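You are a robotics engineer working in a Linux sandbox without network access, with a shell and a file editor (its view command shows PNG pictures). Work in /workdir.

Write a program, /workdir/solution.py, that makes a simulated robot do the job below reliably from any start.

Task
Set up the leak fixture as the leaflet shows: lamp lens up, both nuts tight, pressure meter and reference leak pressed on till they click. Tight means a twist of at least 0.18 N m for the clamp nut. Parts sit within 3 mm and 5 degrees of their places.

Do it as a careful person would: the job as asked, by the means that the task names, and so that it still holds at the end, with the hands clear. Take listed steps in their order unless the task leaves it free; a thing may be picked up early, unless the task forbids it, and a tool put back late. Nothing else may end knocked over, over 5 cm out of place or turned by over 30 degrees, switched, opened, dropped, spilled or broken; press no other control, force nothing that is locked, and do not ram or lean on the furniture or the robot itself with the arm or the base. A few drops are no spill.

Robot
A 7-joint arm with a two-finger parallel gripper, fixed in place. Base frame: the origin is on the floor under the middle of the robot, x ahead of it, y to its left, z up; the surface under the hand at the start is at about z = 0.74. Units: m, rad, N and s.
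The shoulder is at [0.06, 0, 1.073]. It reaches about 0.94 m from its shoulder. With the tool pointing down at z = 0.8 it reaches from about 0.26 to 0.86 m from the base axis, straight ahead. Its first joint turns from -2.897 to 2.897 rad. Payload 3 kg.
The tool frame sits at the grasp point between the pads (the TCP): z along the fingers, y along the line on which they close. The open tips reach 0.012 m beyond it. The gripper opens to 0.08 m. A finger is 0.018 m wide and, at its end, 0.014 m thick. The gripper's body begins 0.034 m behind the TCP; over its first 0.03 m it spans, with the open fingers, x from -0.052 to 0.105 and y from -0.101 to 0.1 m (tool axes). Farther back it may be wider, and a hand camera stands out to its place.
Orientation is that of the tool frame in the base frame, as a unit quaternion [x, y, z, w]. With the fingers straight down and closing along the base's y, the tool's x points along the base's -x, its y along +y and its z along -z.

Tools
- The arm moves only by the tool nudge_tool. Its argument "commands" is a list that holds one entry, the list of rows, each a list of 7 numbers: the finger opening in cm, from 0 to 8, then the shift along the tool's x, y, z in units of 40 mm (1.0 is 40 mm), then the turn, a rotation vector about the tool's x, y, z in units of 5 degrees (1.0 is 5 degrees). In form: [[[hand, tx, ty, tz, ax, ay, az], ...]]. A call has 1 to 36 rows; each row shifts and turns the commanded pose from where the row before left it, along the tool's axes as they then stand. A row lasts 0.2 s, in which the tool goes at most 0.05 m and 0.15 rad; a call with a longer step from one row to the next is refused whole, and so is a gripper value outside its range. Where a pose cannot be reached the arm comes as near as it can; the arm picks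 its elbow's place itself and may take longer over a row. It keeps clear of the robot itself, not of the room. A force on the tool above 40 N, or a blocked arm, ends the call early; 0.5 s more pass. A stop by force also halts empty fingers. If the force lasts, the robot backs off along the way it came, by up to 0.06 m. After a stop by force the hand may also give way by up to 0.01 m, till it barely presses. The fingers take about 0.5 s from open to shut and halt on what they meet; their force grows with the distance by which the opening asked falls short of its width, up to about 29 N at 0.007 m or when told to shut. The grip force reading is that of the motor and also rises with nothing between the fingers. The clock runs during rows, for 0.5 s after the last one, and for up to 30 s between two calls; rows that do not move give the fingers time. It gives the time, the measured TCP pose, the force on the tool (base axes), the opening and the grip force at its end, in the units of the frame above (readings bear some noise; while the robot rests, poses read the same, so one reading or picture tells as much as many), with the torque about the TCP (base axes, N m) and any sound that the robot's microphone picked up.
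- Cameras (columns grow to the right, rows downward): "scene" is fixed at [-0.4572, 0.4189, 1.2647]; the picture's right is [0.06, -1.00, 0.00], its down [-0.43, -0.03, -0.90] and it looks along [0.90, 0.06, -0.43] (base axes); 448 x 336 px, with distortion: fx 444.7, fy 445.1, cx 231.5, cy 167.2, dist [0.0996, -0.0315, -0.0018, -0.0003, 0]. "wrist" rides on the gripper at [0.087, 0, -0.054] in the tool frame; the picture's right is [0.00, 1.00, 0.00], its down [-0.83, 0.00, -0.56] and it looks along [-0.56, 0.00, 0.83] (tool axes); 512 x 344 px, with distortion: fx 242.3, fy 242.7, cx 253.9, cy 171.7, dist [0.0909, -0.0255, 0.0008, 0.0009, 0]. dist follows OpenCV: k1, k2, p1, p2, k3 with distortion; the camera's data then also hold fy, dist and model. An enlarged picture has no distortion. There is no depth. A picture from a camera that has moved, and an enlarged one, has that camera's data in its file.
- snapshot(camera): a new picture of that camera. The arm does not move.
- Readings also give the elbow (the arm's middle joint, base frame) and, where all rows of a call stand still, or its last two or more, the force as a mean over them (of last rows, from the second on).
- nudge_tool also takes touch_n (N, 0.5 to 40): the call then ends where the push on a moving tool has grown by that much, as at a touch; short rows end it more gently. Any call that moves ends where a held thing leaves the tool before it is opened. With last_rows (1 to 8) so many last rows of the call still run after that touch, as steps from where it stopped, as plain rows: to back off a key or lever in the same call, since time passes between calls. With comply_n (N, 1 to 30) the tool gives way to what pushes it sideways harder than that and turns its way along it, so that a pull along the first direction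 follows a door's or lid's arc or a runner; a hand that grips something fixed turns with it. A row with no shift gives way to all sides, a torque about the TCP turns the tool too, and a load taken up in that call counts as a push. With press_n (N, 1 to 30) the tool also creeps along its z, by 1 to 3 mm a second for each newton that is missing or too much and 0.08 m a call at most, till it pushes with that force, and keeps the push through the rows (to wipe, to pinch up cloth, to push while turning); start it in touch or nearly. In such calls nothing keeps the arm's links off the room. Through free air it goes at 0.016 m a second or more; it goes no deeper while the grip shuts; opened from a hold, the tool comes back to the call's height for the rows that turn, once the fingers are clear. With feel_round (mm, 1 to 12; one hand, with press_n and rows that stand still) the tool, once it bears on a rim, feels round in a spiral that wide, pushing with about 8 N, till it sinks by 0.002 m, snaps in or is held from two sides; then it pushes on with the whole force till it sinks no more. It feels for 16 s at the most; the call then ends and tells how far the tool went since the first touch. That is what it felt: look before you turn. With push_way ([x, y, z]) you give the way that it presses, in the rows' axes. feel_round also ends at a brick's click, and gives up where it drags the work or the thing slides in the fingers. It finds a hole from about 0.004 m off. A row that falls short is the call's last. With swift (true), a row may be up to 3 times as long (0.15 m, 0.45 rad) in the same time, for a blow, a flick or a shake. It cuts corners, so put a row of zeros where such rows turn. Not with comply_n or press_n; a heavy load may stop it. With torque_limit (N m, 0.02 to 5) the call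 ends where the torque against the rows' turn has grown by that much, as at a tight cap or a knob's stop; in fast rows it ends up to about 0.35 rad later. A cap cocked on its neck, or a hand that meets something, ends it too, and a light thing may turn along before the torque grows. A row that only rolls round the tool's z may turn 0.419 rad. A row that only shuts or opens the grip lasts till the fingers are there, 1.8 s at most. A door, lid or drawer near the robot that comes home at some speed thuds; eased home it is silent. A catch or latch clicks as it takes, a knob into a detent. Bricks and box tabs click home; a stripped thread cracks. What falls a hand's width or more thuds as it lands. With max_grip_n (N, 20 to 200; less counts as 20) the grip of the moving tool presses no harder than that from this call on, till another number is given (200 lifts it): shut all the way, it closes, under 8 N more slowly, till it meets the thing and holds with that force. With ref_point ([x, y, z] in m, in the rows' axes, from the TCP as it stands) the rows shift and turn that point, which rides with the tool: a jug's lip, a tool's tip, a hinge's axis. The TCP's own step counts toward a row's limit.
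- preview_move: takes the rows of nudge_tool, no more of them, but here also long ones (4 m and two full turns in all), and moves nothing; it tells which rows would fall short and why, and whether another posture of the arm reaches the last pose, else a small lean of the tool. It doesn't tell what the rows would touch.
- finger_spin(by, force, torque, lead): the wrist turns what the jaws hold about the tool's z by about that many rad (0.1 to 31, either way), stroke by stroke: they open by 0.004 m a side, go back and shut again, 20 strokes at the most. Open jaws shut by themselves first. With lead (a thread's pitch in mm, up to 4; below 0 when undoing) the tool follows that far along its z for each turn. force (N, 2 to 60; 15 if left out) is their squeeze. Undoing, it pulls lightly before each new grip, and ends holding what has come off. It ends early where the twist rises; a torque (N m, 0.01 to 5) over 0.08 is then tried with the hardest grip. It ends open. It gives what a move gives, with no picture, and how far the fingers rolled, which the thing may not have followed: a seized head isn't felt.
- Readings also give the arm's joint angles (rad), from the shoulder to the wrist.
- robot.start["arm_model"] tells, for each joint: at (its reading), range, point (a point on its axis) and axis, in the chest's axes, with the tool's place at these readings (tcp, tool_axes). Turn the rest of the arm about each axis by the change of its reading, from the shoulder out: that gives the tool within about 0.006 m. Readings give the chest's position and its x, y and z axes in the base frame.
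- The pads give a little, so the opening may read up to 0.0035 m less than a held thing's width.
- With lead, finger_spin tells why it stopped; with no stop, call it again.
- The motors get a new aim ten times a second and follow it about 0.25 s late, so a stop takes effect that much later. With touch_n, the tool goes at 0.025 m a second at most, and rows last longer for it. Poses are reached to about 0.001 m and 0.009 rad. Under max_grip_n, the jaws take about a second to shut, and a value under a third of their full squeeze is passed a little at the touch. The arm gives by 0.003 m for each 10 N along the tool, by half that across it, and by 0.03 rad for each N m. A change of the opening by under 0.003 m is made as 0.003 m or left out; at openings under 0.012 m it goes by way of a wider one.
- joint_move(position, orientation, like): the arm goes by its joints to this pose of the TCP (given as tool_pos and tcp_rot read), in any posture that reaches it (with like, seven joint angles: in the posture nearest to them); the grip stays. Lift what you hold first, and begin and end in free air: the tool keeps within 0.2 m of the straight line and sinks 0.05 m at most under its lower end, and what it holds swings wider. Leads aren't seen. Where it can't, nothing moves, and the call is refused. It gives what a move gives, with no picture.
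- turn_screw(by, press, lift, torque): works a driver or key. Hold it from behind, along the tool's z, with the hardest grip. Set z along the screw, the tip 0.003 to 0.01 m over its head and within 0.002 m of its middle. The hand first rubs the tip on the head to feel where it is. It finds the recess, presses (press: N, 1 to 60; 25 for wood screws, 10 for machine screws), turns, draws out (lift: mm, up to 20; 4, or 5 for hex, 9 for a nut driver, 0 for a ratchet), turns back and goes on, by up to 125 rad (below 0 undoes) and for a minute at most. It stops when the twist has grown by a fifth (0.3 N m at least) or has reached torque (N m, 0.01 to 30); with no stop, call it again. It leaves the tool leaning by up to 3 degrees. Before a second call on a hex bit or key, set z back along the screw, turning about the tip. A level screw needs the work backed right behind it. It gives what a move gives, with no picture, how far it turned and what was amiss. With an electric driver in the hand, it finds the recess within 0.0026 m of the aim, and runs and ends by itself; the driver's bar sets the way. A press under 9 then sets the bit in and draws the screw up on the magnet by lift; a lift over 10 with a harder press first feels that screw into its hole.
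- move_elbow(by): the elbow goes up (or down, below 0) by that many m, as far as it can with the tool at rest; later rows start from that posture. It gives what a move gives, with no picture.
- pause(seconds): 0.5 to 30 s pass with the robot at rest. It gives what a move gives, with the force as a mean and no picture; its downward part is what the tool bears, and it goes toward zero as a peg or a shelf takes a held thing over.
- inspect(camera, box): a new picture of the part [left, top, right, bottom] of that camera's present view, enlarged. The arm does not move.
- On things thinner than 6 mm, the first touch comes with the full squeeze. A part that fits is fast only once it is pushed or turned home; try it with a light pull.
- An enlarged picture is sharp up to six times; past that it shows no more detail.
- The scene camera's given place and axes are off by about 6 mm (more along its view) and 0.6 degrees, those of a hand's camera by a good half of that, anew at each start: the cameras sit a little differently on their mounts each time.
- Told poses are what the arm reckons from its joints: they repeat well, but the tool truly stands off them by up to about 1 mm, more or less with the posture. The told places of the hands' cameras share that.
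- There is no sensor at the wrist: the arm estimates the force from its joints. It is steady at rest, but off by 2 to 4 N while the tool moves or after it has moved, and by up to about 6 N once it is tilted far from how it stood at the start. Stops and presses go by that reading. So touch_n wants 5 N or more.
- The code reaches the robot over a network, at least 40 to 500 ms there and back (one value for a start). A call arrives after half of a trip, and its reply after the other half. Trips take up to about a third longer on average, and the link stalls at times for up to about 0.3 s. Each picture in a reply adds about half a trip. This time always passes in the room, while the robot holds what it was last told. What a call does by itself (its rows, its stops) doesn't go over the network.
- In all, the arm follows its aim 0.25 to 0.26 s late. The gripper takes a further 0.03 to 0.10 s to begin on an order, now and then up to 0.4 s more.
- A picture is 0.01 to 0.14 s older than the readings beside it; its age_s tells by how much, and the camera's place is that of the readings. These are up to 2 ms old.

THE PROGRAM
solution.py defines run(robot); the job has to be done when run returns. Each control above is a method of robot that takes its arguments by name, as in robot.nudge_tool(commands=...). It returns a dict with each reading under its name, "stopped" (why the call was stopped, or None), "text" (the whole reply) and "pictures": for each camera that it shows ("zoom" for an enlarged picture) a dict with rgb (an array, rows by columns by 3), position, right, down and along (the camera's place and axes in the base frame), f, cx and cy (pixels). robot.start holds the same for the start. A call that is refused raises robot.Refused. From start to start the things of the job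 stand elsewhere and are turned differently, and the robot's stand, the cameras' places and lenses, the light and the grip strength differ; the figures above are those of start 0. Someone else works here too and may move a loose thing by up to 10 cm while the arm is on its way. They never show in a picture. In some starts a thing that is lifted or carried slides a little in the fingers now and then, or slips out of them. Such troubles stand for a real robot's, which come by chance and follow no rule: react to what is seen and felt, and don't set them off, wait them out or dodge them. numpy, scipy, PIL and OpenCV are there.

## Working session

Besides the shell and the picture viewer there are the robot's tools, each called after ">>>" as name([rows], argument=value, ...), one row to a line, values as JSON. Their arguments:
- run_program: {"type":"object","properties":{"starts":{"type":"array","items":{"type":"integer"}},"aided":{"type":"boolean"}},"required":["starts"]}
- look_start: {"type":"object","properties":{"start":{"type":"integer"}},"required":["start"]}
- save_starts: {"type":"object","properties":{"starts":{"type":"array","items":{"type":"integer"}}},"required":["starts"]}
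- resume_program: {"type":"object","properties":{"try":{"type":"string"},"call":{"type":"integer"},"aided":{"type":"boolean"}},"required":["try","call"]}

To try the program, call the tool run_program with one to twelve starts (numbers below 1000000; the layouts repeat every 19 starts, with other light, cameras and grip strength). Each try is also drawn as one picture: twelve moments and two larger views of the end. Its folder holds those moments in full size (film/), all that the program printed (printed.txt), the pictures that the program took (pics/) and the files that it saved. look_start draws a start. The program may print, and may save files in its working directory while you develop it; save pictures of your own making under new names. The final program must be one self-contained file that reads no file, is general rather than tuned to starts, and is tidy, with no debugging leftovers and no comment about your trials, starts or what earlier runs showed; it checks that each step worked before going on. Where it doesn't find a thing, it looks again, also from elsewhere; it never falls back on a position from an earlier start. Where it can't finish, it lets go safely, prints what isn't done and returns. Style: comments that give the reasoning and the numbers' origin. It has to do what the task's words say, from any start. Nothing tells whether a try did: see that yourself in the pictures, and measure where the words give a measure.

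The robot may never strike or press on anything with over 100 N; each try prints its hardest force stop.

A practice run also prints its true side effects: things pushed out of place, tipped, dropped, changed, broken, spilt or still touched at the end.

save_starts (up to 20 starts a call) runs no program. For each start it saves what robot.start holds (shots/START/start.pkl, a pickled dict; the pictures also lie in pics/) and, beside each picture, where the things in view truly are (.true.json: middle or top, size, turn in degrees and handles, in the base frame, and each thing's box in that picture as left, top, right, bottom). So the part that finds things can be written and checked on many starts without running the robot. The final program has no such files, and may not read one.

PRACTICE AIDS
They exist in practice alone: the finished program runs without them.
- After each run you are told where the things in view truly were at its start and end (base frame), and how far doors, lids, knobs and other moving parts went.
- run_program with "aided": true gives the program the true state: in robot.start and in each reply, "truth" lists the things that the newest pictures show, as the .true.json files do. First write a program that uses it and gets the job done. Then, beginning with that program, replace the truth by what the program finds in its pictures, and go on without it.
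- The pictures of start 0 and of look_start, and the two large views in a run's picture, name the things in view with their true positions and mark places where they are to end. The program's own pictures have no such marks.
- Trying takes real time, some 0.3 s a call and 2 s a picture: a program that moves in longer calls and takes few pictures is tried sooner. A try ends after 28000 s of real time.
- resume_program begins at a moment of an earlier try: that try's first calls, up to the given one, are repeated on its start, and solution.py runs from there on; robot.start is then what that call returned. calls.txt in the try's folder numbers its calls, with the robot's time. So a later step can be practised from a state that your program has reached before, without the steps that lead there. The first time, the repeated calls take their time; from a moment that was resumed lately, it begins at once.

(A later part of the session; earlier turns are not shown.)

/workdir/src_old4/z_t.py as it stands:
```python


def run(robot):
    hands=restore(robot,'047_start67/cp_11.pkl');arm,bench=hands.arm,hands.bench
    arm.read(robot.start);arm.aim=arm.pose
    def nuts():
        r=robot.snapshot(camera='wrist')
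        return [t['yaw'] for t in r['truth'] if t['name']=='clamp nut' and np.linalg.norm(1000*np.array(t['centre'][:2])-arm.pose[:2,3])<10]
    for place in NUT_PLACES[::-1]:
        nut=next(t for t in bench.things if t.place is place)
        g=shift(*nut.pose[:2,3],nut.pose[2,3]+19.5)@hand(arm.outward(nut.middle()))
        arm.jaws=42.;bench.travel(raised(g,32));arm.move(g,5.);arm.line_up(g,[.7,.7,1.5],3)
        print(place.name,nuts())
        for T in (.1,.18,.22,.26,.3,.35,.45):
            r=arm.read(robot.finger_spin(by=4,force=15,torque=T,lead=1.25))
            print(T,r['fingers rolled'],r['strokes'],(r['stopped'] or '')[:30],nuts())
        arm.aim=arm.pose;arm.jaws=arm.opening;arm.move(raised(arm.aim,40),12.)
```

```bash
cd /workdir; cat src/e_arm.py src/f_bench.py
```

```text
# ---------------------------------------------------------------------------
# The arm.
# ---------------------------------------------------------------------------

FINGERS_DOWN = np.diag([-1.0, 1.0, -1.0, 1.0])
PITCH = 1.25  # of the M8 studs
ALOFT = 1130.0  # the leaflet's top is at 1010, and a move by the joints may sink by 50
GIVE = 0.3  # mm per newton along the tool, half of it across (from the robot's description)


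def hand(facing, pitch=0.0):
    """Fingers down, the camera looking toward a bearing; pitch swings the fingers that way and the camera down."""
    return turn(z=facing) @ turn(y=-pitch) @ FINGERS_DOWN


def raised(pose, height):
    return shift(z=height) @ pose


def joined(row):
    """The pose of a position, a lean and a bearing."""
    return shift(*row[:3]) @ turn(*row[3:6]) @ hand(row[6])


def lengths(steps):
    """Of steps in position, lean and bearing. A row may go 50 mm and 8.6 degrees; a degree counts as 4 mm."""
    swing = np.linalg.norm(steps[..., 3:6], axis=-1) + np.abs(steps[..., 6])
    return np.maximum(np.linalg.norm(steps[..., :3], axis=-1), 4 * swing)


class Trouble(Exception):
    """A step went wrong in a way that calls for looking again and starting it over."""


class Failure(Exception):
    """The job can't be finished."""


class Arm:
    def __init__(self, robot):
        self.robot = robot
        self.clicked = False
        self.read(robot.start)
        self.aim = self.pose  # rows add up on the commanded pose, not on the measured one
        self.jaws = 80.0
        model = robot.start['arm_model']
        self.zero_pose, self.zero_joints = self.pose, np.array(model['at'])
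        self.limits = np.array(model['range'])
        self.axes = unit(np.array(model['axis']))
        self.pivots = 1000 * (np.array(model['point']) + robot.start['chest position'])
        self.shoulder = self.pivots[0]
        self.lens = robot.start['pictures']['wrist']
        self.scene = robot.start['pictures']['scene']  #D
        self.camera = inv(self.pose) @ camera_pose(self.lens)  # as told, in the tool frame
        self.camera_samples = []
        self.mount = np.eye(4)  # from the told camera to the true one
        self.mount_doubt = 5.0

    def read(self, reply):
        self.pose = shift(*(1000 * np.array(reply['tool_pos'])))
        self.pose[:3, :3] = Rotation.from_quat(reply['tcp_rot']).as_matrix()
        self.joints = np.array(reply['joint angles'])
        self.opening = 1000 * reply['opening']
        self.force = np.array(reply['force'])
        self.clicked |= any(line.startswith('heard') and ('snap' in line or 'click' in line)
                            for line in reply.get('text', '').splitlines())
        self.reply = reply
        return reply

    # -- kinematics

    def chain(self, joints):
        """The tool's pose, and each joint's pivot and axis, at these joint angles."""
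        turns = Rotation.from_rotvec(self.axes * (joints - self.zero_joints)[:, None]).as_matrix()
        pose, pivots, axes = np.eye(4), [], []
        for rotation, pivot, axis in zip(turns, self.pivots, self.axes):
            pivots.append(pose[:3, :3] @ pivot + pose[:3, 3])
            axes.append(pose[:3, :3] @ axis)
            link = np.eye(4)
            link[:3, :3], link[:3, 3] = rotation, pivot - rotation @ pivot
            pose = pose @ link
        return pose @ self.zero_pose, np.array(pivots), np.array(axes)

    def outward(self, point):
        return bearing(point - self.shoulder)

    def radius(self, point):
        return np.linalg.norm((point - self.shoulder)[:2])

    def split(self, pose):
        """A tool pose as position, lean and bearing, the bearing counted the way that the last joint can turn."""
        across = np.cross(-UP, pose[:3, 2])
        lean = unit(across) * np.degrees(np.arctan2(np.linalg.norm(across), -pose[2, 2]))
        middle = self.outward(pose[:3, 3]) - np.degrees(self.limits[6].mean())
        facing = middle + wrap(bearing(-(turn(*-lean) @ pose)[:3, 0]) - middle)
        return np.r_[pose[:3, 3], lean, facing]

    def posture(self, pose, margin=0.12):
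        """Joint angles for a pose with the elbow up, or None if one is within `margin` rad of a limit."""
        out = self.outward(pose[:3, 3])
        joints = np.array([np.radians(out), 0.5, 0.0, 1.7, 0.0, 0.9, np.radians(out - self.split(pose)[6])])
        for _ in range(40):
            tool, pivots, axes = self.chain(joints)
            twist = Rotation.from_matrix(pose[:3, :3] @ tool[:3, :3].T).as_rotvec()
            error = np.r_[pose[:3, 3] - tool[:3, 3], 300 * twist]  # a radian weighs as 300 mm
            if np.linalg.norm(error) < 0.5:
                inside = (joints > self.limits[:, 0] + margin) & (joints < self.limits[:, 1] - margin)
                return joints if inside.all() else None
            slopes = np.hstack([np.cross(axes, tool[:3, 3] - pivots), 300 * axes]).T
            slopes[:, 2] *= 0.3  # spare the third joint, which swings the elbow sideways
            change = slopes.T @ np.linalg.solve(slopes @ slopes.T + 25 * np.eye(6), error)
            change[2] *= 0.3
            joints = joints + change / max(1.0, np.abs(change).max() / 0.4)
            joints[3] = max(joints[3], 0.55)  # the elbow is straight at 0.47 rad and loses control near there
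        return None

    # -- moving

    def between(self, start, goal, spacing):
        """Poses along the straight way between two, as `split` gives them; a degree counts as 4 mm."""
        a, b = self.split(start), self.split(goal)
        return np.linspace(a, b, int(lengths(b - a) / spacing) + 2)

    def nudge(self, poses, **options):
        """One call, a row for each pose. True if the tool got to the last one."""
        rows, last = [], self.aim
        for pose in poses:
            rows.append([self.jaws / 10, *(six_of(inv(last) @ pose) / [40, 40, 40, 5, 5, 5]).tolist()])
            last = pose
        reply = self.read(self.robot.nudge_tool(commands=[rows], **options))
        # The commanded pose is not told, and stops and presses shift it. Where the tool is farther
        # from its aim than friction and load explain, take the aim to be where the tool is.
        error = six_of(inv(last) @ self.pose)
        off, askew = np.linalg.norm(error[:3]) - GIVE * np.linalg.norm(self.force), np.linalg.norm(error[3:])
        self.aim = self.pose if reply['stopped'] or off > 1.2 or askew > 1.2 else last
        if self.aim is not last: log('stop', error.round(1), self.force)  #D
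        if 'left the tool' in (reply['stopped'] or ''):
            raise Trouble('it slipped out of the fingers')
        return not reply['stopped'] and off < 8 and askew < 4

    def follow(self, path, pace, **options):
        """Go along a path of `split` poses, at most `pace` mm a row, easing in and out."""
        along = np.r_[0, np.cumsum(lengths(np.diff(path, axis=0)))]
        count = int(1.3 * along[-1] / pace) + 1
        even = np.arange(1, count + 1) / count
        marks = along[-1] * (even - 0.3 * np.sin(2 * np.pi * even) / (2 * np.pi))
        poses = [joined(row) for row in np.transpose([np.interp(marks, along, column) for column in path.T])]
        return all(self.nudge(poses[k:k + 36], **options) for k in range(0, count, 36))

    def move(self, goal, pace=32.0, **options):
        return self.follow(self.between(self.aim, goal, 1e4), pace, **options)

    def repose(self, goal):
        """Go to a pose by the joints, into the elbow-up posture that the plans count on."""
        like = self.posture(goal)
        self.read(self.robot.joint_move(position=(goal[:3, 3] / 1000).tolist(),
                                        orientation=Rotation.from_matrix(goal[:3, :3]).as_quat().tolist(),
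                                        like=(self.joints if like is None else like).tolist()))
        self.aim = self.pose

    def unbend(self):
        """At full stretch the elbow may pass through straight, and rows can't bring it back from there."""
        if self.joints[3] < 0.52:
            self.repose(shift(*50 * (UP - heading(self.outward(self.pose[:3, 3])))) @ self.pose)

    def unwind(self):
        """Rows let the elbow wander sideways, as the third joint shows, till the shoulder meets its limits.
        Raise it again. Where that isn't enough, change the posture high above everything."""
        if abs(self.joints[2]) > 0.5:
            self.read(self.robot.move_elbow(by=0.3))
            dbg('elbow', self.joints)  #D
        if abs(self.joints[2]) > 0.9 and self.move(raised(self.aim, ALOFT - self.aim[2, 3])):
            self.repose(self.aim)
            dbg('reposed', self.joints)  #D

    def line_up(self, goal, tolerance, tries):
        """Friction leaves the tool up to 1 mm off its aim, differently after each move. Aim past the
        goal by the error, till that is within the tolerances along the base's axes."""
        for _ in range(tries):
            self.look(self.pose[None, :3, 3])
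            error = (goal - self.pose)[:3, 3]
            log('line_up', error.round(2))  #D
            if np.linalg.norm(error / tolerance) < 1:
                return
            self.move(shift(*error) @ self.aim)

    def press(self, newtons, distance):
        """Creep down by up to about this far till the tool pushes with a force, giving way sideways to what guides it."""
        for rows in (int(distance / 3) + 6, 8, 8):  # it goes some 3 mm a row
            self.nudge([self.aim] * rows, press_n=newtons, push_way=(-UP @ self.aim[:3, :3]).tolist(), comply_n=5)
            if not self.reply['stopped']:  # the aim has crept on, and stays ahead by what the arm gives
                along = self.pose[:3, 2] * (self.pose[:3, 2] @ self.force)
                self.aim = shift(*-GIVE * (self.force + along) / 2) @ self.pose
            if self.force[2] > 0.7 * newtons:
                return

    def spin(self, torque):
        """Screw on with the fingers, following the thread. Gives how far they rolled, and whether the torque was reached."""
        reply = self.read(self.robot.finger_spin(by=31, force=15, torque=torque, lead=PITCH))
        self.aim, self.jaws = self.pose, self.opening
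        return reply['fingers rolled'], 'rose to the torque' in (reply['stopped'] or '')

    def unload(self):
        """Take the aim back to where the tool stands, so that it doesn't spring forward when the jaws open."""
        self.move(self.pose, 8.0)

    def set_jaws(self, opening, **options):
        self.jaws = float(np.clip(opening, 0, 80))
        self.nudge([self.aim], **options)

    # -- looking

    def look(self, points=None):
        """A picture enlarged round these points, or the whole view. It also tells the tool's pose
        to 0.1 mm, which is finer than the readings do."""
        size = np.array(self.lens['rgb'].shape[1::-1], float)
        middle, half = size / 2, size / 2
        if points is not None:
            local = apply(inv(self.pose @ self.camera @ self.mount), points)
            flat = local[:, :2] / np.maximum(local[:, 2:], 20.0)
            flat *= 1 + self.lens['dist'][0] * np.minimum(np.sum(flat ** 2, 1, keepdims=True), 1.0)
            pixels = np.clip(flat * self.lens['f'] + [self.lens['cx'], self.lens['cy']], 0, size)
            half = size / 2 * np.clip(np.max(np.ptp(pixels, axis=0) / size), 0.2, 1.0)
            middle = np.clip((pixels.min(0) + pixels.max(0)) / 2, half, size - half)
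        box = np.clip(np.round([middle - half, middle + half]), 0, size).astype(int).ravel().tolist()
        data = self.robot.inspect(camera='wrist', box=box)['pictures']['zoom']
        if len(self.camera_samples) < 8:  # the readings' noise averages out of the camera's told place
            self.camera_samples.append(six_of(inv(self.pose) @ camera_pose(data)))
            self.camera = step(np.mean(self.camera_samples, 0))
        self.pose = camera_pose(data) @ inv(self.camera)
        picture = Picture(data, self.pose, self.opening)
        picture.correct(self.mount, self.mount_doubt)
        return picture

    def calibrate(self):
        """Find how the camera sits on the hand from where it shows the fingers. True if they were clear to see."""
        pictures = []
        for _ in range(2):
            pictures.append(self.look(apply(self.pose, box_corners([[-9, -60, -24], [9, 60, 14]]))))
            pictures[-1].clear[:] = 1
        outline = finger_outline(self.opening)
        # The mount is said to be off by 3 to 4 mm and a third of a degree.
        x, score = solve(lambda eye: outline, pictures, lambda x: [inv(self.camera @ step(x))] * 2,
                         [4, 4, 4, 0.5, 0.5, 0.5], [9, 7, 5, 3, 2, 1, 0.6, 0.4, 0.4])
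        if score > 0.75:
            self.mount, self.mount_doubt = step(x), 1.2
        return score > 0.75


# ---------------------------------------------------------------------------
# The bench: what stands where, and how to get about among it.
# ---------------------------------------------------------------------------

TABLE = 740.0   # from the robot's description; the fixture's outline refines it
FLOOR = 50.0    # travel at least this high: it clears any loose part, wherever it has been moved
MARGIN = 12.0   # and this far from everything known


@dataclass(eq=False)
class Thing:
    kind: Kind
    pose: np.ndarray
    rest: np.ndarray  # how it rests on the mat; None in the hand and on the fixture
    place: object = None  # once it has been fitted

    def solids(self):
        return placed(self.kind.solids, self.pose)

    def middle(self):
        return self.solids()[0].pose[:3, 3]

    def waist(self):
        """The frame in which it is gripped: z up, and x along it if it is oblong or lies on its side."""
        frame = self.pose @ shift(z=self.kind.waist)
        if self.kind.period == 180:
            return frame
        return shift(*frame[:3, 3]) @ turn(z=bearing(frame[:3, 2]) * is_lying(frame))

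    def has_tumbled(self):
        """The leak, which is laid out on its side, and a leaning ring are righted on the way to their places."""
        return self.kind not in (LEAK, RING) and tilt_of(self.pose) > 20


class Bench:
    def __init__(self, arm):
        self.arm = arm
        self.table = TABLE
        self.fixture = self.leaflet = self.rest = None
        self.things = []
        self.views = []       # whole views from above, to tell where the mat is bare
        self.last_seen = None  # where a part was when it went missing

    # -- keeping clear

    def solids(self, but=None):
        fixed = ((FIXTURE, self.fixture), (LEAFLET, self.leaflet), (REST, self.rest))
        return ([solid for solids, pose in fixed if pose is not None for solid in placed(solids, pose)]
                + [solid for thing in self.things if thing is not but for solid in thing.solids()])

    def hand_solids(self, tool):
        wrist = shift(*apply(tool, [0, 0, -207]))
        back = unit(np.cross(tool[:3, 2], np.cross(self.arm.shoulder - wrist[:3, 3], tool[:3, 2])))
        wrist[:3, :3] = np.stack([back, np.cross(tool[:3, 2], back), tool[:3, 2]], 1)
        return placed(HAND, tool) + placed(WRIST, wrist)

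    def room(self, tool, narrow, wide, thing, play=0.0):
        """The clearance of a hand that takes or lets go of a thing. The fingers, whose size is known
        closely, count 5 mm more, may come close to the mat, and may stop short by `play`."""
        others = self.solids(but=thing)
        body, tips = self.hand_solids(tool), placed(fingers(narrow, wide), raised(tool, play))
        return min(clearance(body, others, 15.0), lowest(body) - self.table, clearance(tips, others, 10.0) + 5,
                   15.0 if lowest(tips) > self.table + 0.5 else 0.0)

    def travel(self, goal, load=(), but=None, pace=32.0):
        """Go up, across as low as is safe, and down. `load` is the held solids in the tool frame."""
        arm = self.arm
        arm.unwind()
        path = arm.between(arm.aim, goal, 15.0)
        others = self.solids(but)
        load = [*load, *fingers(min(arm.opening, arm.jaws or 80), max(arm.opening, arm.jaws))]
        lifts = []
        for row in path:
            moving = self.hand_solids(joined(row)) + placed(load, joined(row))
            lift = max(0.0, self.table + FLOOR - lowest(moving))
            while lift < 300 and clearance(placed(moving, shift(z=lift)), others, MARGIN) < MARGIN:
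                lift += 10.0
            lifts.append(lift)
        # Hold each height for a step on either side, and ramp between heights at 45 degrees.
        steps = np.abs(np.subtract.outer(range(len(path)), range(len(path))))
        across = path.copy()
        across[:, 2] = np.max(path[:, 2] + lifts - 15.0 * (steps - 1).clip(0), axis=1)
        across[:, 2] = np.maximum(across[:, 2], path[:, 2])
        log('travel', np.round(across[::4, 2] - self.table).astype(int)) if across[:, 2].min() < 1000 else 0  #D
        if not arm.follow(np.vstack([path[:1], across, path[-1:]]), pace):
            raise Trouble('the arm was stopped on its way')

    # -- finding things

    def station(self, outward, radius, height=430.0):
        """A pose from which the camera looks down on the mat, the fingers out of the way on the far side."""
        attitude = hand(outward, -12)
        eye = self.arm.shoulder * [1, 1, 0] + radius * heading(outward) + (self.table + height) * UP
        return shift(*(eye - (attitude @ self.arm.camera)[:3, 3])) @ attitude

    def find_fixture(self):
        """Go over the middle of the mat as the scene camera shows it, and look round from there."""
        arm = self.arm
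        rows, columns = arm.robot.start['pictures']['scene']['rgb'].shape[:2]
        scene = Picture(arm.robot.inspect(camera='scene', box=[0, 0, columns, rows])['pictures']['zoom'])
        mat, ways = colours(scene)['mat'], np.arange(-120, 121, 5)
        foot = arm.shoulder * [1, 1, 0] + self.table * UP
        weights = [share(scene, mat, foot + np.outer(range(450, 850, 20), heading(way))) + 1e-6 for way in ways]
        middle = np.average(ways, weights=weights)
        calibrated = False
        for aside, radius in ((0, 420), (0, 530), (25, 530), (-25, 530), (50, 500), (-50, 500)):
            arm.jaws = 80.0 if calibrated else 50.0
            self.travel(self.station(middle + aside, radius))
            calibrated = calibrated or arm.calibrate()
            pose = spot_fixture(arm.look(), self.table) if calibrated else None
            if pose is not None:
                self.fixture = pose
                if self.gauge_fixture([5, 5, 5, 0, 0, 1.5]):
                    self.table = self.fixture[2, 3]
                    return
                self.fixture = None
        raise Failure('the base plate was not found')

    def gauge_fixture(self, slack=(2, 2, 1.5, 0.3, 0.3, 0.4)):
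        """Measure the fixture again from here. The arm's reckoning is off by up to half a degree,
        differently in each posture, so only a measure from close by is good for fitting a part."""
        picture = self.arm.look(surround(placed(FIXTURE[:1], self.fixture), 10))
        picture = picture.without([solid.grown(1.5) for thing in self.things for solid in thing.solids()])
        pose, score = fit(fixture_outline, [picture], self.fixture, slack, 3.0, self.fixture)
        dbg('fixture', six_of(inv(self.fixture) @ pose).round(2), round(score, 2))  #D
        if score < SURE:
            return False
        for thing in self.things:
            if thing.place:
                thing.pose = pose @ inv(self.fixture) @ thing.pose
        self.fixture = pose
        return True

    def seat(self, place):
        """The ring, the lamp and the bell centre on the nest, which has 0.6 mm of play on its dowels."""
        pose = self.fixture @ place.seat
        for thing in self.things:
            if thing.kind is NEST and thing.place and place.kind in (RING, LAMP, BELL):
                pose[:2, 3] = thing.pose[:2, 3]
        return pose

    def missing(self, things=None):
        """The kinds of part that are lacking among some things, or among all that are known."""
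        kinds = [thing.kind for thing in (self.things if things is None else things)]
        return [kind for kind in KINDS if kinds.count(kind) < (2 if kind is NUT else 1)]

    def unfitted(self):
        return self.missing([thing for thing in self.things if thing.place])

    def forget(self, thing):
        self.things.remove(thing)
        self.last_seen = thing.middle()

    def survey(self, wanted):
        """Look over the mat, from more and more places, till these kinds of part have been found."""
        arm = self.arm
        out = arm.outward(self.fixture[:3, 3])
        stations = [(out + aside, radius, height) for aside, radius, height in (
            (0, 530, 430), (28, 530, 430), (-28, 530, 430), (0, 400, 430),
            (-45, 460, 430), (-14, 620, 340), (14, 620, 340), (45, 460, 430))]
        if self.last_seen is not None:  # the camera looks 22 degrees outward
            stations.insert(0, (arm.outward(self.last_seen), np.clip(arm.radius(self.last_seen) - 130, 380, 620), 340))
        arm.jaws = 80.0
        for station in stations:
            self.travel(self.station(*station))
            self.views.append(arm.look())
            if self.leaflet is None or len(self.views) <= 3:
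                pose, score = spot_leaflet(self.views, self.fixture)
                self.leaflet = pose if score > 0.4 else self.leaflet
            self.note(self.views[-1])
            if not set(wanted) & set(self.missing()) and self.leaflet is not None and len(self.views) >= 3:
                return

    def search_plate(self, kind):
        """A part that has fallen on the base plate doesn't stand out by its colour: try its outline all over it."""
        arm, middle = self.arm, apply(self.fixture, [0, -17, PLATE_TOP])
        for aside in (0, 10, -10):
            self.travel(self.station(arm.outward(middle) + aside, arm.radius(middle) - 90, 300))
            picture = arm.look(surround(placed(FIXTURE[:1], self.fixture), 30))
            picture = picture.without([solid.grown(1) for solid in self.solids()[2:]])
            pose, score, _, rest = recognise([kind], picture, middle, 126.0)
            if score > (SURE + CERTAIN) / 2:
                return self.things.append(Thing(kind, pose, rest))

    def level(self, point):
        """The point on the mat, or on the base plate, that lies under another."""
        plate = placed(FIXTURE, self.fixture)[0]
        return np.r_[point[:2], self.table + PLATE_TOP * (plate.distance(np.r_[point[:2], self.table + 10][None]) < 0)]

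    def explore(self):
        if self.fixture is None:
            self.find_fixture()
        self.survey(KINDS)
        return True

    def loose(self, kind):
        """The parts of a kind that are still to be fitted."""
        if kind in self.missing():
            self.survey([kind])
        if kind in self.missing():
            self.search_plate(kind)
        things = [thing for thing in self.things if thing.kind is kind and not thing.place]
        if not things:
            raise Failure(f'the {kind.name} was not found')
        return things

    def note(self, wide):
        """Enlarge each patch of a whole view that no known thing explains, and see which part it is."""
        tried = []
        for kind in self.unfitted():
            view = wide.without([solid.grown(4) for solid in self.solids() if kind is not RING or not self.is_rest(solid)])
            masks = colours(view)
            for point in candidates(kind, view, masks, self.table):
                around = point + [(kind.span / 2 + 22) * heading(way) for way in range(0, 360, 20)]
                if (share(view, masks['mat'], around) > 0.25 and self.arm.radius(point) < 950
                        and steepness(view.camera[:3, 3] - point, 0) > 0.4  # at a flat angle the mat glares
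                        and not any(np.linalg.norm(point - other) < 15 for other in tried)):
                    self.identify(kind, point)
                    tried += [point] if 'grey' in kind.colours else []

    def is_rest(self, solid):
        return self.rest is not None and gap(solid.pose, self.rest) < 1e-6 and solid.rounding == 0

    def identify(self, kind, point):
        size = max(solid.half.max() for solid in kind.solids) + 28
        picture = self.arm.look(point + box_corners([[-size, -size, 0], [size, size, 35]]))
        hiding = placed(FIXTURE, self.fixture) + [s for thing in self.things if thing.rest is None for s in thing.solids()]
        picture = picture.without([solid.grown(1) for solid in hiding if solid.distance(point[None]) < size])
        rivals = [rival for rival in self.unfitted() if rival.colours[0] == kind.colours[0]]
        pose, score, kind, rest = recognise(rivals, picture, point, 18.0)
        if score < SURE or not picture.frames(surround(placed(kind.solids, pose), -3)):
            return
        same = sorted((thing for thing in self.things if thing.kind is kind and thing.rest is not None),
                      key=lambda thing: gap(thing.pose, pose))
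        if same and (gap(same[0].pose, pose) < 15 or kind not in self.missing() and score > CERTAIN):
            same[0].pose, same[0].rest = pose, rest
        elif kind in self.missing():
            self.things.append(Thing(kind, pose, rest))
        if kind is RING:
            self.gauge_rest(picture, pose)

    def gauge_rest(self, picture, ring):
        """A ring that lies high is on its rest, which shows as a block that hides the mat."""
        foot = shift(*ring[:2, 3], ring[2, 3] - REST_HEIGHT)
        is_high = abs(foot[2, 3] - self.table) < 4 and tilt_of(ring) < 5
        if is_high and (self.rest is None or not 6 < gap(self.rest, ring) < 20):
            points, covered = surround(REST, -1), ~colours(picture)['mat']
            poses = [foot @ turn(z=yaw) for yaw in range(0, 180, 2)]
            shares = np.array([share(picture, covered, apply(pose, points)) for pose in poses])
            self.rest = poses[gaussian_filter1d(shares, 2.0, mode='wrap').argmax()]
            log('rest', six_of(self.rest).round(1), shares.max().round(2))  #D

    def gauge(self, thing):
        """Measure a loose part from close by. If it isn't there any more, forget it and return False."""
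        kind, before = thing.kind, thing.pose
        picture = self.arm.look(surround(thing.solids(), 16))
        if thing.rest is None:
            thing.pose, score = self.refit(thing, picture, [thing.pose])
        else:
            points, eye = surround(thing.solids(), 0)[::7], picture.camera[:3, 3]
            picture = picture.without([s.grown(1) for s in self.solids(but=thing)
                                       if hidden(points, eye, [s]).any() and not (kind is RING and self.is_rest(s))])
            point, lying = self.level((before @ inv(thing.rest))[:3, 3]), is_lying(before)
            if kind is RING or thing.has_tumbled():  # how these rest is easily mistaken from afar
                thing.pose, score, _, thing.rest = recognise([kind], picture, point, 14.0)
            else:
                yaws = bearing(before[:3, 2 * lying]) + np.arange(-10, 11, 2.0) if lying or kind.period == 180 else None
                thing.pose, score = locate(kind, thing.rest, picture, point, 14.0, yaws)
        dbg('gauge', kind.name, six_of(inv(before) @ thing.pose).round(1), round(score, 2))  #D
        if score < SURE:
            self.forget(thing)
        elif kind is RING and thing.rest is not None:
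            self.gauge_rest(picture, thing.pose)
        return score >= SURE

    def refit(self, thing, picture, guesses):
        """The pose of a part on the fixture, from the best of some guesses, and its score."""
        kind = thing.kind
        outline = unhidden(kind.outline, guesses[0], self.solids(but=thing))
        if kind is NUT:
            guesses = [search(outline, [picture], [guess @ turn(z=yaw) for yaw in range(-10, 10, 2)],
                              grid(5, 0.5, UP, 0 * UP), 0.4) for guess in guesses]
        return best_of(fit(outline, [picture], guess, [2, 2, 3, 2, 2, 2]) for guess in guesses)

    def is_bare(self, points):
        """Whether a view from above has shown nothing but mat at these points."""
        return any(share(view, colours(view)['mat'], points) > 0.97 for view in self.views
                   if view.shows(view.project(points)).all())
```

```bash
cd /workdir; cat src/y_debug.py src/z_t.py src/z_drop3.py build.sh; cat runs/055_start12/dbg.txt; cat runs/054_start12/dbg.txt | head -40
```

```text
import pickle, time
_ARM=[]
def dbg(*a):
    with open('dbg.txt','a') as f: print('%6.1f'%(_ARM[0].reply['clock'] if _ARM else 0),*a,file=f)
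    log(*a)
def log(*a):
    with open('log.txt','a') as f: print('%6.1f'%(_ARM[0].reply['clock'] if _ARM else 0),*a,file=f)
np.set_printoptions(suppress=True,linewidth=200)
_init=Arm.__init__
def _init2(self,robot):
    _init(self,robot);_ARM[:]=[self]
Arm.__init__=_init2
_fit=fit;FITS=[]
def fit(outline,pictures,pose,*a,**k):
    r=_fit(outline,pictures,pose,*a,**k)
    if outline is not leaflet_outline:
        p=pictures[0]
        FITS.append(dict(p=dict(p.__dict__,rgb=p.rgb.astype(np.uint8)),outline=outline.__name__ if outline.__name__!='seen' else [c.cell_contents.__name__ for c in outline.__closure__ if callable(c.cell_contents)][0],start=pose,pose=r[0],score=r[1],clock=_ARM[0].reply['clock'],args=a))
    return r
def dump(**k):
    pickle.dump(dict(fits=FITS,**k),open('log.pkl','wb'))
def snap(name,box=((-45,-60,-10),(45,60,45))):
    arm=_ARM[0];p=arm.look(apply(arm.pose,box_corners(box)) if box else None)
    FITS.append(dict(p=dict(p.__dict__,rgb=p.rgb.astype(np.uint8)),outline=None,name=name,pose=None,score=0,clock=arm.reply['clock']))
def scene(name,size=90):
    arm=_ARM[0];d=arm.scene;c=apply(inv(camera_pose(d)),arm.pose[:3,3]);u=c[:2]/c[2]*d['f']+[d['cx'],d['cy']]
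    u=np.clip(u,[size/2,size*3/8],[448-size/2,336-size*3/8]);h=np.array([size/2,size*3/8])
    p=Picture(arm.robot.inspect(camera='scene',box=np.r_[u-h,u+h].round().astype(int).tolist())['pictures']['zoom'])
    FITS.append(dict(p=dict(p.__dict__,rgb=p.rgb.astype(np.uint8)),outline=None,name=name,pose=None,score=0,clock=arm.reply['clock']))
def tail(reply=None):
    t=(reply or _ARM[0].reply)['text'].split('chest axes')[-1].split('\n',1)
    return ' | '.join(l for l in t[1].split('\n') if not l.startswith('stops so far')) if len(t)>1 else ''
class Counter:
    def __init__(s,robot,n=0): s._r=robot;s.n=n;s.start=robot.start;s.Refused=robot.Refused
    def __getattr__(s,name):
        f=getattr(s._r,name)
        def call(**k):
            s.n+=1
            r=f(**k)
            if name!='inspect': log('#%d'%s.n,name,{a:b for a,b in k.items() if a!='commands'},len(k['commands'][0]) if 'commands' in k else '','->',r.get('clock'),r.get('opening'),r.get('grip_force'),r.get('force'),r.get('torque'),'Q',*np.round(r.get('joint angles',[0]*7),2),'EQ',tail(r))
            return r
        return call
class _P(pickle.Pickler):
    def persistent_id(s,o):
        if isinstance(o,Counter): return ('robot',0)
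        if isinstance(o,Kind): return ('kind',KINDS.index(o))
        if isinstance(o,Place): return ('place',PLACES.index(o))
        if isinstance(o,type) and globals().get(o.__name__) is o and o.__module__==__name__: return ('class',o.__name__)
def checkpoint(name,obj):
    n=_ARM[0].robot.n
    with open(f'cp_{name}.pkl','wb') as f: _P(f).dump((n,obj))
    log('CHECKPOINT',name,n)
def restore(robot,path):
    r=Counter(robot)
    class U(pickle.Unpickler):
        def persistent_load(s,p): return {'robot':lambda k:r,'kind':lambda k:KINDS[k],'place':lambda k:PLACES[k],'class':lambda k:globals()[k]}[p[0]](p[1])
    r.n,obj=U(open('/workdir/runs/'+path,'rb')).load()
    _ARM[:]=[obj.arm]
    return obj
_persist=persist
SPIN=True
def persist(hands,name,place,action):
    names=[s[0] for s in steps_of(hands)]
    if 'tighten' in name and not SPIN: return
    checkpoint(str(names.index(name)),hands)
    _persist(hands,name,place,action)
def steps(hands,first,last=99):
    try:
        for s in steps_of(hands)[first:last]: persist(hands,*s)
    except Failure as f: print('FAILURE',f)
_run=run


def run(robot):
    hands=restore(robot,'054_start12/cp_2.pkl');arm,bench=hands.arm,hands.bench
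    arm.read(robot.start);arm.aim=arm.pose;arm.jaws=13.
    try:
        print(six_of(arm.pose).round(1),arm.split(arm.pose).round(1),apply(arm.pose,[0,0,8]).round(1))
        box=((-15,-25,-10),(15,25,25))
        snap('a',box);scene('a',40);arm.set_jaws(0,max_grip_n=20);print(arm.opening);snap('b',box);scene('b',40)
        arm.move(raised(arm.aim,15),4.);snap('c',box);scene('c',40)
    finally: dump()


SPIN=False
def run(robot):
    r=Counter(robot);hands=Hands(Bench(Arm(r)));bench,arm,P=hands.bench,hands.arm,hands.planner
    seed=int(abs(robot.start['pictures']['wrist']['f'])*1000);rng=np.random.default_rng(seed)
    chosen=set(rng.choice([1,2,3,5,7,8],3,replace=False).tolist())
    real=Hands.put_in
    def put_in(self,place):
        k=PLACES.index(place)
        if k not in chosen: return real(self,place)
        chosen.discard(k);self.visited=place
        yaw=P.delivery(self.thing,self.hold,place)[0]
        goal=raised(bench.seat(place)@turn(z=yaw),place.lead+14)
        back=unit((self.thing.pose-goal)[:3,3]*[1,1,0])*rng.uniform(10,90)
        goal=shift(*back)@goal
        while bench.room(goal@inv(self.hold),self.thing.kind.width,self.thing.kind.width+12,self.thing)<12 or clearance(placed(self.thing.kind.solids,goal),bench.solids(but=self.thing),12)<12: goal=raised(goal,10)
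        self.carry(goal);dbg('DROP',place.name,apply(inv(bench.fixture),goal[:3,3]).round())
        arm.set_jaws(self.thing.kind.width+12);robot.pause(seconds=2);r.n+=1
        arm.move(raised(arm.aim,100),16.)
        p=arm.look();FITS.append(dict(p=dict(p.__dict__,rgb=p.rgb.astype(np.uint8)),outline=None,name='drop',pose=None,score=0,clock=arm.reply['clock']))
        self.hold=inv(arm.pose)@goal
        arm.opening=0;raise Trouble('dropped for practice')
    Hands.put_in=put_in
    try:
        for s in steps_of(hands):
            try: persist(hands,*s)
            except Failure as f:
                print('FAILURE',s[0],f);dbg('FAILURE',s[0],f)
                bench.travel(bench.station(arm.outward(bench.fixture[:3,3]),arm.radius(bench.fixture[:3,3])-90,300))
                p=arm.look();FITS.append(dict(p=dict(p.__dict__,rgb=p.rgb.astype(np.uint8)),outline=None,name='fail',pose=None,score=0,clock=arm.reply['clock']))
                if s[1].kind not in (NUT,METER,LEAK): break
    finally: dump()
#!/bin/bash
# build.sh [dev file]  : with a dev file, keeps the debug lines
cd /workdir
if [ -n "$1" ]; then cat src/[a-h]*.py src/y_debug.py src/$1 > solution.py
else cat src/[a-h]*.py | grep -v '#D$' > solution.py; fi
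python3 -m py_compile solution.py
   3.3 fixture [-0.92  0.77 -1.61  0.    0.    0.24] 0.89
  32.7 plan nest True (0, 140) 0 2 r 535
  41.4 gauge nest [3.7 2.4 1.2 0.  0.  0.7] 0.93
  49.2 closed 49.0 44.1 [-0.5 -0.6 -1. ]
  57.0 fixture [-1.94  2.    1.03 -0.01 -0.49  0.  ] 0.95
  65.1 in [ 0.2 -0.5  0.3  0.   0.4 -0.1] [-2.  -4.2 12.2]
  70.6 PLACED nest [-0.3 -0.8  0.1  0.1  0.3  0.1] 0.89
  70.6 plan seal ring True (-1, 15, 1.5) 0.0 34 r 856
  82.8 gauge seal ring [-0.7  5.3  1.9  0.   0.  -0. ] 0.94
  93.9 closed 0.0 33.6 [-0.7 -0.7 -1.5]
  95.2 TROUBLE the fingers did not shut on it
  97.3 plan seal ring True (1, -15, 1.5) 0.0 40 r 861
 114.0 gauge seal ring [ 0.3  0.   0.3  0.   0.  -0. ] 0.96
 126.6 closed 0.0 28.1 [ 0.  -1.7 -1.9]
 128.0 TROUBLE the fingers did not shut on it
 130.0 plan seal ring True (-1, -15, 1.5) 0.0 41 r 854
 140.7 elbow [ 1.065  1.169  0.262  1.018 -0.213  0.66  -2.676]
 151.2 gauge seal ring [  0.9  -4.    0.3   7.3  25.4 -50.3] 1.0
 151.2 TROUBLE it has to be taken another way
 154.8 plan seal ring True (1, 15, np.float64(7.759000537368028)) 0.0 46 r 850
 165.0 gauge seal ring [-0.1  1.2  0.1  0.3 -0.4  0.6] 0.95
 175.5 closed 2.3 22.6 [ 0.2 -1.1 -1.6]
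 176.9 hold 0.93 [ 2.7  0.4  1.   4.5  3.2 -1.3]
 184.2 fixture [-0.38  0.2  -0.24  0.06 -0.07 -0.14] 0.8
 191.6 hook 3.7 [ 0.8  0.3 11.7  2.8  0.1  0. ]
 196.2 PLACED seal ring [-1.3 -0.9  0.6  0.   0.2 -0. ] 0.93
 196.2 plan lamp True (0, 0) 0 3 r 481
 201.8 gauge lamp [-2.3  4.  -0.2  0.   0.   0. ] 1.0
 209.4 closed 41.0 44.1 [ 0.8 -0.6 -0.2]
 214.8 DROP lamp [ 22. -61.  71.]
 222.3 TROUBLE dropped for practice
 227.2 PLACED lamp [-0.7 -1.5 -0.8  0.7 -0.1  0. ] 0.18
 247.6 elbow [ 0.799  0.328 -0.52   1.569  0.145  1.497 -0.101]
 257.6 elbow [ 0.688  0.087 -0.646  1.869  0.045  1.419 -0.038]
 276.2 plan lamp True (0, 0) 0 3 r 610
 285.2 gauge lamp [-0.9  2.1 -1.1  0.   0.   0. ] 0.99
 292.8 closed 41.0 43.5 [ 0.   0.4 -0.7]
 298.4 fixture [ 0.59 -0.25  0.21 -0.19  0.06  0.15] 0.93
 306.9 in [-0.5  0.1  1.9 -0.2  0.3 -0.2] [-1.  -3.7  8. ]
 312.1 PLACED lamp [-0.7 -1.2  0.3  0.  -0.1  0. ] 1.0cat: runs/055_start12/dbg.txt: No such file or directory
```

```bash
cd /workdir; cat src/a_geom.py src/b_solids.py; grep -n "RING" src/b_shapes.py; cat runs/055_start12/printed.txt
```

```text
import copy
import itertools
from dataclasses import dataclass
from functools import partial

import cv2
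import numpy as np
from scipy.ndimage import gaussian_filter1d
from scipy.spatial.transform import Rotation

# ---------------------------------------------------------------------------
# Geometry. Lengths are millimetres and angles degrees throughout; the robot's
# metres are converted where they come in and go out. Poses are 4 x 4 matrices.
# ---------------------------------------------------------------------------

UP = np.array([0.0, 0.0, 1.0])


def shift(x=0.0, y=0.0, z=0.0):
    pose = np.eye(4)
    pose[:3, 3] = x, y, z
    return pose


def turn(x=0.0, y=0.0, z=0.0):
    """The pose of a rotation vector."""
    pose = np.eye(4)
    pose[:3, :3] = Rotation.from_rotvec([x, y, z], degrees=True).as_matrix()
    return pose


def step(six):
    """The pose of three shifts and a rotation vector."""
    return shift(*six[:3]) @ turn(*six[3:])


def six_of(pose):
    return np.r_[pose[:3, 3], Rotation.from_matrix(pose[:3, :3]).as_rotvec(degrees=True)]


def inv(pose):
    return np.linalg.inv(pose)


def apply(pose, points):
    return np.asarray(points, float) @ pose[:3, :3].T + pose[:3, 3]


def unit(vectors):
    return vectors / np.maximum(np.linalg.norm(vectors, axis=-1, keepdims=True), 1e-9)


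def bearing(vector):
    return np.degrees(np.arctan2(vector[1], vector[0]))


def heading(angle):
    return np.array([np.cos(np.radians(angle)), np.sin(np.radians(angle)), 0.0])


def wrap(angle, period=360.0):
    return (angle + period / 2) % period - period / 2


def tilt_of(pose):
    """How far the z axis of a pose leans from upright."""
    return float(np.degrees(np.arccos(np.clip(pose[2, 2], -1, 1))))


def is_lying(pose):
    return 20 < tilt_of(pose) < 160


def gap(a, b):
    """The level distance between two poses."""
    return np.linalg.norm(a[:2, 3] - b[:2, 3])


# ---------------------------------------------------------------------------
# Solids, for keeping clear of things, and the table of parts.
# ---------------------------------------------------------------------------

class Solid:
    """A box or an upright cylinder, with points every 5 mm along its edges."""

    def __init__(self, low, high, is_round=False, pose=np.eye(4)):
        low, high = np.array(low, float), np.array(high, float)
        self.pose, self.half = pose @ shift(*(low + high) / 2), np.abs(high - low) / 2
        self.rounding = self.half[0] if is_round else 0.0
        if is_round:
            plan = np.array([heading(angle) for angle in range(0, 360, 30)]) * self.half
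        else:
            plan = np.array([[1, 1, 0], [-1, 1, 0], [-1, -1, 0], [1, -1, 0]]) * self.half
        foot, top = plan - UP * self.half, plan + UP * self.half
        ends = [*zip(foot, top), *zip(foot, np.roll(foot, 1, 0)), *zip(top, np.roll(top, 1, 0))]
        self.cloud = np.vstack([np.linspace(a, b, int(np.linalg.norm(b - a) / 5) + 2)[:-1] for a, b in ends])

    def at(self, pose):
        other = copy.copy(self)
        other.pose = pose @ self.pose
        return other

    def points(self):
        return apply(self.pose, self.cloud)

    def grown(self, margin):
        return apply(self.pose, self.cloud * (1 + margin / self.half))

    def distances(self, points):
        """Below zero inside."""
        beyond = np.abs((points - self.pose[:3, 3]) @ self.pose[:3, :3]) - self.half
        side = np.hypot((beyond[..., 0] + self.rounding).clip(0), (beyond[..., 1] + self.rounding).clip(0))
        side += np.minimum(beyond[..., :2].max(-1) + self.rounding, 0) - self.rounding
        return np.hypot(side.clip(0), beyond[..., 2].clip(0)) + np.minimum(np.maximum(side, beyond[..., 2]), 0)

    def distance(self, points):
        return self.distances(points).min()


def cylinder(radius, low, high, x=0.0, y=0.0, pose=np.eye(4)):
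    return Solid((x - radius, y - radius, low), (x + radius, y + radius, high), True, pose)


def placed(solids, pose):
    return [solid.at(pose) for solid in solids]


def surround(solids, margin):
    return np.vstack([solid.grown(margin) for solid in solids])


def lowest(solids):
    return min(solid.points()[:, 2].min() for solid in solids)


def clearance(moving, standing, enough):
    """The least distance between two sets of solids, told up to `enough`."""
    least = enough
    for a, b in itertools.product(moving, standing):
        if np.linalg.norm(a.pose[:3, 3] - b.pose[:3, 3]) < np.linalg.norm(a.half) + np.linalg.norm(b.half) + least:
            least = min(least, a.distance(b.points()), b.distance(a.points()))
    return least


def hidden(points, eye, solids):
    """For each point, whether one of the solids stands within 120 mm of it on the way to the eye."""
    reach = np.minimum(np.geomspace(2.5, 120, 30), np.linalg.norm(eye - points, axis=1)[:, None])
    rays = points[:, None] + reach[..., None] * unit(eye - points)[:, None]
    near = [solid for solid in solids if solid.distance(points) < 120]
    return np.any([solid.distances(rays).min(1) < 0 for solid in near] + [np.zeros(len(points), bool)], 0)


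def unhidden(outline, pose, solids):
    """The outline of a thing at about this pose, less what the solids hide of it."""
    solids = placed([solid for solid in solids if solid.distance(pose[None, :3, 3]) < 150], inv(pose))

    def seen(eye):
        rows = outline(eye)
        return rows[~hidden(rows[:, :3], eye, solids)]
    return seen


def finger_boxes(narrow, wide):
    """The room that the fingers take between two openings, as pairs of corners in the tool frame."""
    boxes = []
    for side in (1, -1):
        boxes.append([[-9, side * narrow / 2, -7], [9, side * (wide / 2 + 14.5), 12]])
        boxes.append([[-11, side * (narrow / 2 + 8), -36], [11, side * (wide / 2 + 26), -5]])
    return np.sort(np.array(boxes, float), axis=1)


def fingers(narrow, wide):
    return [Solid(*box) for box in finger_boxes(narrow, wide)]


# In the tool frame, measured on the scene camera's pictures: the gripper's body, the black box on
# it, the camera and its stalk, and the last link.
HAND = [Solid((-22, -101, -60), (22, 101, -34)), Solid((-33, -103, -105), (33, 103, -60)),
        Solid((-52, -18, -82), (-28, 18, -41)),
        Solid((-15, -14, -28), (15, 14, 1), pose=shift(86.7, 0, -53.3) @ turn(y=-34.2)),
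        Solid((-31, -10, -9), (31, 10, 9), pose=shift(55, 0, -80) @ turn(y=-20)),
        cylinder(62, -260, -105)]
# The two links of the wrist, about the point 207 mm behind the TCP; x points back toward the shoulder.
WRIST = [cylinder(60, -135, 135, pose=shift(x=88) @ turn(x=90))]

FIXTURE = [Solid((-110, -78, 0), (110, 44, PLATE_TOP)), Solid((-7, 44, 3), (7, 62, 17))]
for _side in (1, -1):
    FIXTURE += [cylinder(9, PLATE_TOP, BAR_SEAT, _side * POST_X), cylinder(5, BAR_SEAT, STUD_TOP, _side * POST_X),
                cylinder(3, PLATE_TOP, DOWEL_TOP, _side * 35),
                cylinder(11, PLATE_TOP, PORT_TOP, _side * PORT_X, PORT_Y),
                cylinder(4.5, PORT_TOP, NIPPLE_TOP, _side * PORT_X, PORT_Y)]
LEAFLET, LEAFLET_LEAN = [Solid((-212, 0, 0), (212, 10, 295))], 25.0
REST = [Solid((-35, -15, 0), (35, 15, REST_HEIGHT))]


@dataclass(eq=False)
class Kind:
    name: str
    outline: object
    solids: list
    colours: tuple   # what shows of it from above ...
    area: float      # ... over about so many mm^2
    level: float     # ... at about this height over the mat
    span: float      # its least width seen from above
    period: float    # it looks the same after this turn about its z; 0 if it is round
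    width: float     # between the pads
    waist: float     # the pads' middle along its z
    rests: tuple     # its pose from the point on the mat under it: as it is laid out, then as it may fall


def toppled(tilt, middle, height):
    """A rest in which a part leans by `tilt`, and the point `middle` along its z is `height` over the mat."""
    return shift(z=height) @ turn(y=tilt) @ shift(z=-middle)


UPRIGHT = np.eye(4)
# A waist leaves the fingertips 2 mm over whatever is beside the part when it is home; only the lamp is
# held deeper, and slides the last of the way. The nest is held by its collar, the soft ring by its wall.
NEST = Kind('nest', nest_outline, [Solid((-44, -29, 0), (44, 29, NEST_DECK)), cylinder(24.9, NEST_DECK, NEST_TOP)],
            ('cream',), area=5100, level=15, span=50, period=180, width=49.8, waist=32.5, rests=(UPRIGHT,))
RING = Kind('seal ring', ring_outline, [cylinder(29.4, 0, RING_HEIGHT)],
            ('orange',), area=700, level=16, span=59, period=0, width=4.0, waist=1.5,
            rests=(shift(z=REST_HEIGHT), UPRIGHT, toppled(21, 0, 10.5), toppled(33, 0, 16)))
LAMP = Kind('lamp', lamp_outline, [cylinder(20.9, 0, 34)],
            ('grey', 'black', 'cream'), area=1400, level=19, span=36, period=0, width=41.8, waist=25.0,
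            rests=(UPRIGHT, toppled(90, 17, 21), toppled(180, 17, 17)))
BELL = Kind('bell', bell_outline, [cylinder(29, 0, 24.6), cylinder(12, 24.6, 30)],
            ('grey',), area=2600, level=14, span=45, period=0, width=58.0, waist=13.0,
            rests=(UPRIGHT, toppled(90, 12.6, 29), toppled(180, 15, 11)))
BAR = Kind('bar', bar_outline, [Solid((-86, -12, 0), (86, 12, 14))],
           ('blue',), area=4000, level=7, span=24, period=180, width=24.0, waist=7.0, rests=(UPRIGHT,))
NUT = Kind('nut', nut_outline, [cylinder(9, 0, 6.4), cylinder(15.9, 6.4, 20)],
           ('yellow',), area=750, level=13, span=26, period=20, width=31.5, waist=11.0,
           rests=(UPRIGHT, toppled(38, 10, 13), toppled(90, 10, 16), toppled(180, 10, 10)))
METER = Kind('pressure meter', meter_outline, [cylinder(11, 0, 22), cylinder(19, 22, 39)],
             ('grey', 'blue'), area=1100, level=28, span=28, period=0, width=38.0, waist=28.0,
             rests=(UPRIGHT, toppled(71, 19.5, 16.6), toppled(180, 19.5, 19.5)))
LEAK = Kind('reference leak', leak_outline, [cylinder(11, 0, 44)],
            ('red',), area=850, level=11, span=21, period=0, width=21.5, waist=21.0,
            rests=(toppled(91.3, 20, 10.85), UPRIGHT))
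KINDS = (NEST, RING, LAMP, BELL, BAR, NUT, METER, LEAK)
24:RING_HEIGHT, REST_HEIGHT = 4.6, 13.4
128:    return np.vstack([drum(29.4, 0.3, RING_HEIGHT, ORANGE, eye, count=48),
129:                      rim(25.4, RING_HEIGHT, -ORANGE, eye, 'near', count=48),
[330.2 796.1 761.5 -67.  155.   25. ] [330.2 796.1 761.5  19.1  -1.9   0.   46.7] [330.5 798.7 753.9]
0.0
```

```bash
cd /workdir; for d in runs/04[4-9]_* runs/05[0-4]_*; do [ -f $d/dbg.txt ] && awk -v d=$d '/plan seal ring/{p=$0} /closed/{if(p!=""){print d, p, "=>", $3; p=""}}' $d/dbg.txt; done | sed 's/runs\///; s/plan seal ring//; s/np.float64//' | cut -c1-110
```

```text
047_start57   69.5  True (-1, 0, 12.0) 0.0 10 r 766 => 4.2
047_start58   57.2  True (1, 0, 12.0) 0.0 10 r 580 => 4.0
047_start59   63.9  True (-1, 0, 12.0) 0.0 10 r 771 => 4.0
047_start60   96.6  True (1, 0, 12.0) 0.0 10 r 551 => 4.3
047_start61   60.2  True (1, 0, 12.0) 0.0 9 r 556 => 4.3
047_start62  113.5  True (1, 0, 12.0) 0.0 11 r 557 => 4.1
047_start63   62.4  True (-1, 0, 12.0) 0.0 11 r 794 => 4.4
047_start64  100.0  True (1, 0, 12.0) 0.0 10 r 576 => 4.3
047_start65   64.3  True (-1, 0, 12.0) 0.0 11 r 736 => 4.6
047_start66   59.1  True (-1, 0, 12.0) 0.0 14 r 791 => 4.3
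047_start67   67.6  True (-1, 0, 12.0) 0.0 11 r 756 => 4.4
047_start68   54.4  True (-1, 0, 12.0) 0.0 9 r 712 => 4.3
052_start69   57.6  True (-1, 0, 12.0) 0.0 29 r 859 => 0.0
052_start69   80.0  True (-1, 15, 12.0) 0.0 31 r 861 => 0.0
052_start70   71.1  True (-1, 0, 12.0) 0.0 10 r 645 => 4.5
052_start71   59.3  True (1, 0, 12.0) 0.0 9 r 717 => 4.1
052_start72   54.2  True (-1, 0, 12.0) 0.0 13 r 815 => 4.2
052_start73   61.0  True (1, 0, 12.0) 0.0 9 r 730 => 4.3
052_start74   66.9  True (-1, 0, 12.0) 0.0 10 r 801 => 4.4
052_start75   80.4  True (1, 0, 12.0) 0.0 12 r 786 => 4.2
052_start76   56.1  True (-1, 0, 12.0) 0.0 11 r 768 => 4.3
052_start77   66.7  True (1, 0, 12.0) 0.0 10 r 578 => 4.4
052_start78   69.5  True (-1, 0, 12.0) 0.0 10 r 771 => 4.3
052_start79   80.4  True (1, 0, 12.0) 0.0 10 r 551 => 4.3
052_start80   56.1  True (1, 0, 12.0) 0.0 9 r 560 => 4.5
053_start69  108.4  True (1, 15, (7.759000537368028)) 0.0 46 r 849 => 3.6
054_start10   52.1  True (-1, 0, 1.5) 0.0 11 r 755 => 4.2
054_start12   70.6  True (-1, 15, 1.5) 0.0 34 r 856 => 0.0
054_start12   97.3  True (1, -15, 1.5) 0.0 40 r 861 => 0.0
054_start12  154.8  True (1, 15, (7.759000537368028)) 0.0 46 r 850 => 2.3
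054_start14   55.6  True (1, 0, 1.5) 0.0 10 r 717 => 4.0
054_start2  111.1  True (-1, 0, 1.5) 0.0 10 r 770 => 4.0
054_start3   92.3  True (1, 0, 1.5) 0.0 10 r 551 => 4.3
054_start6   66.5  True (-1, 0, 1.5) 0.0 12 r 795 => 4.0
054_start8  114.9  True (-1, 0, 1.5) 0.0 11 r 734 => 4.4
054_start9   54.0  True (1, 15, 1.5) 0.0 17 r 792 => 2.4
054_start9   87.9  True (1, 0, 1.5) 0.0 13 r 784 => 4.3
```

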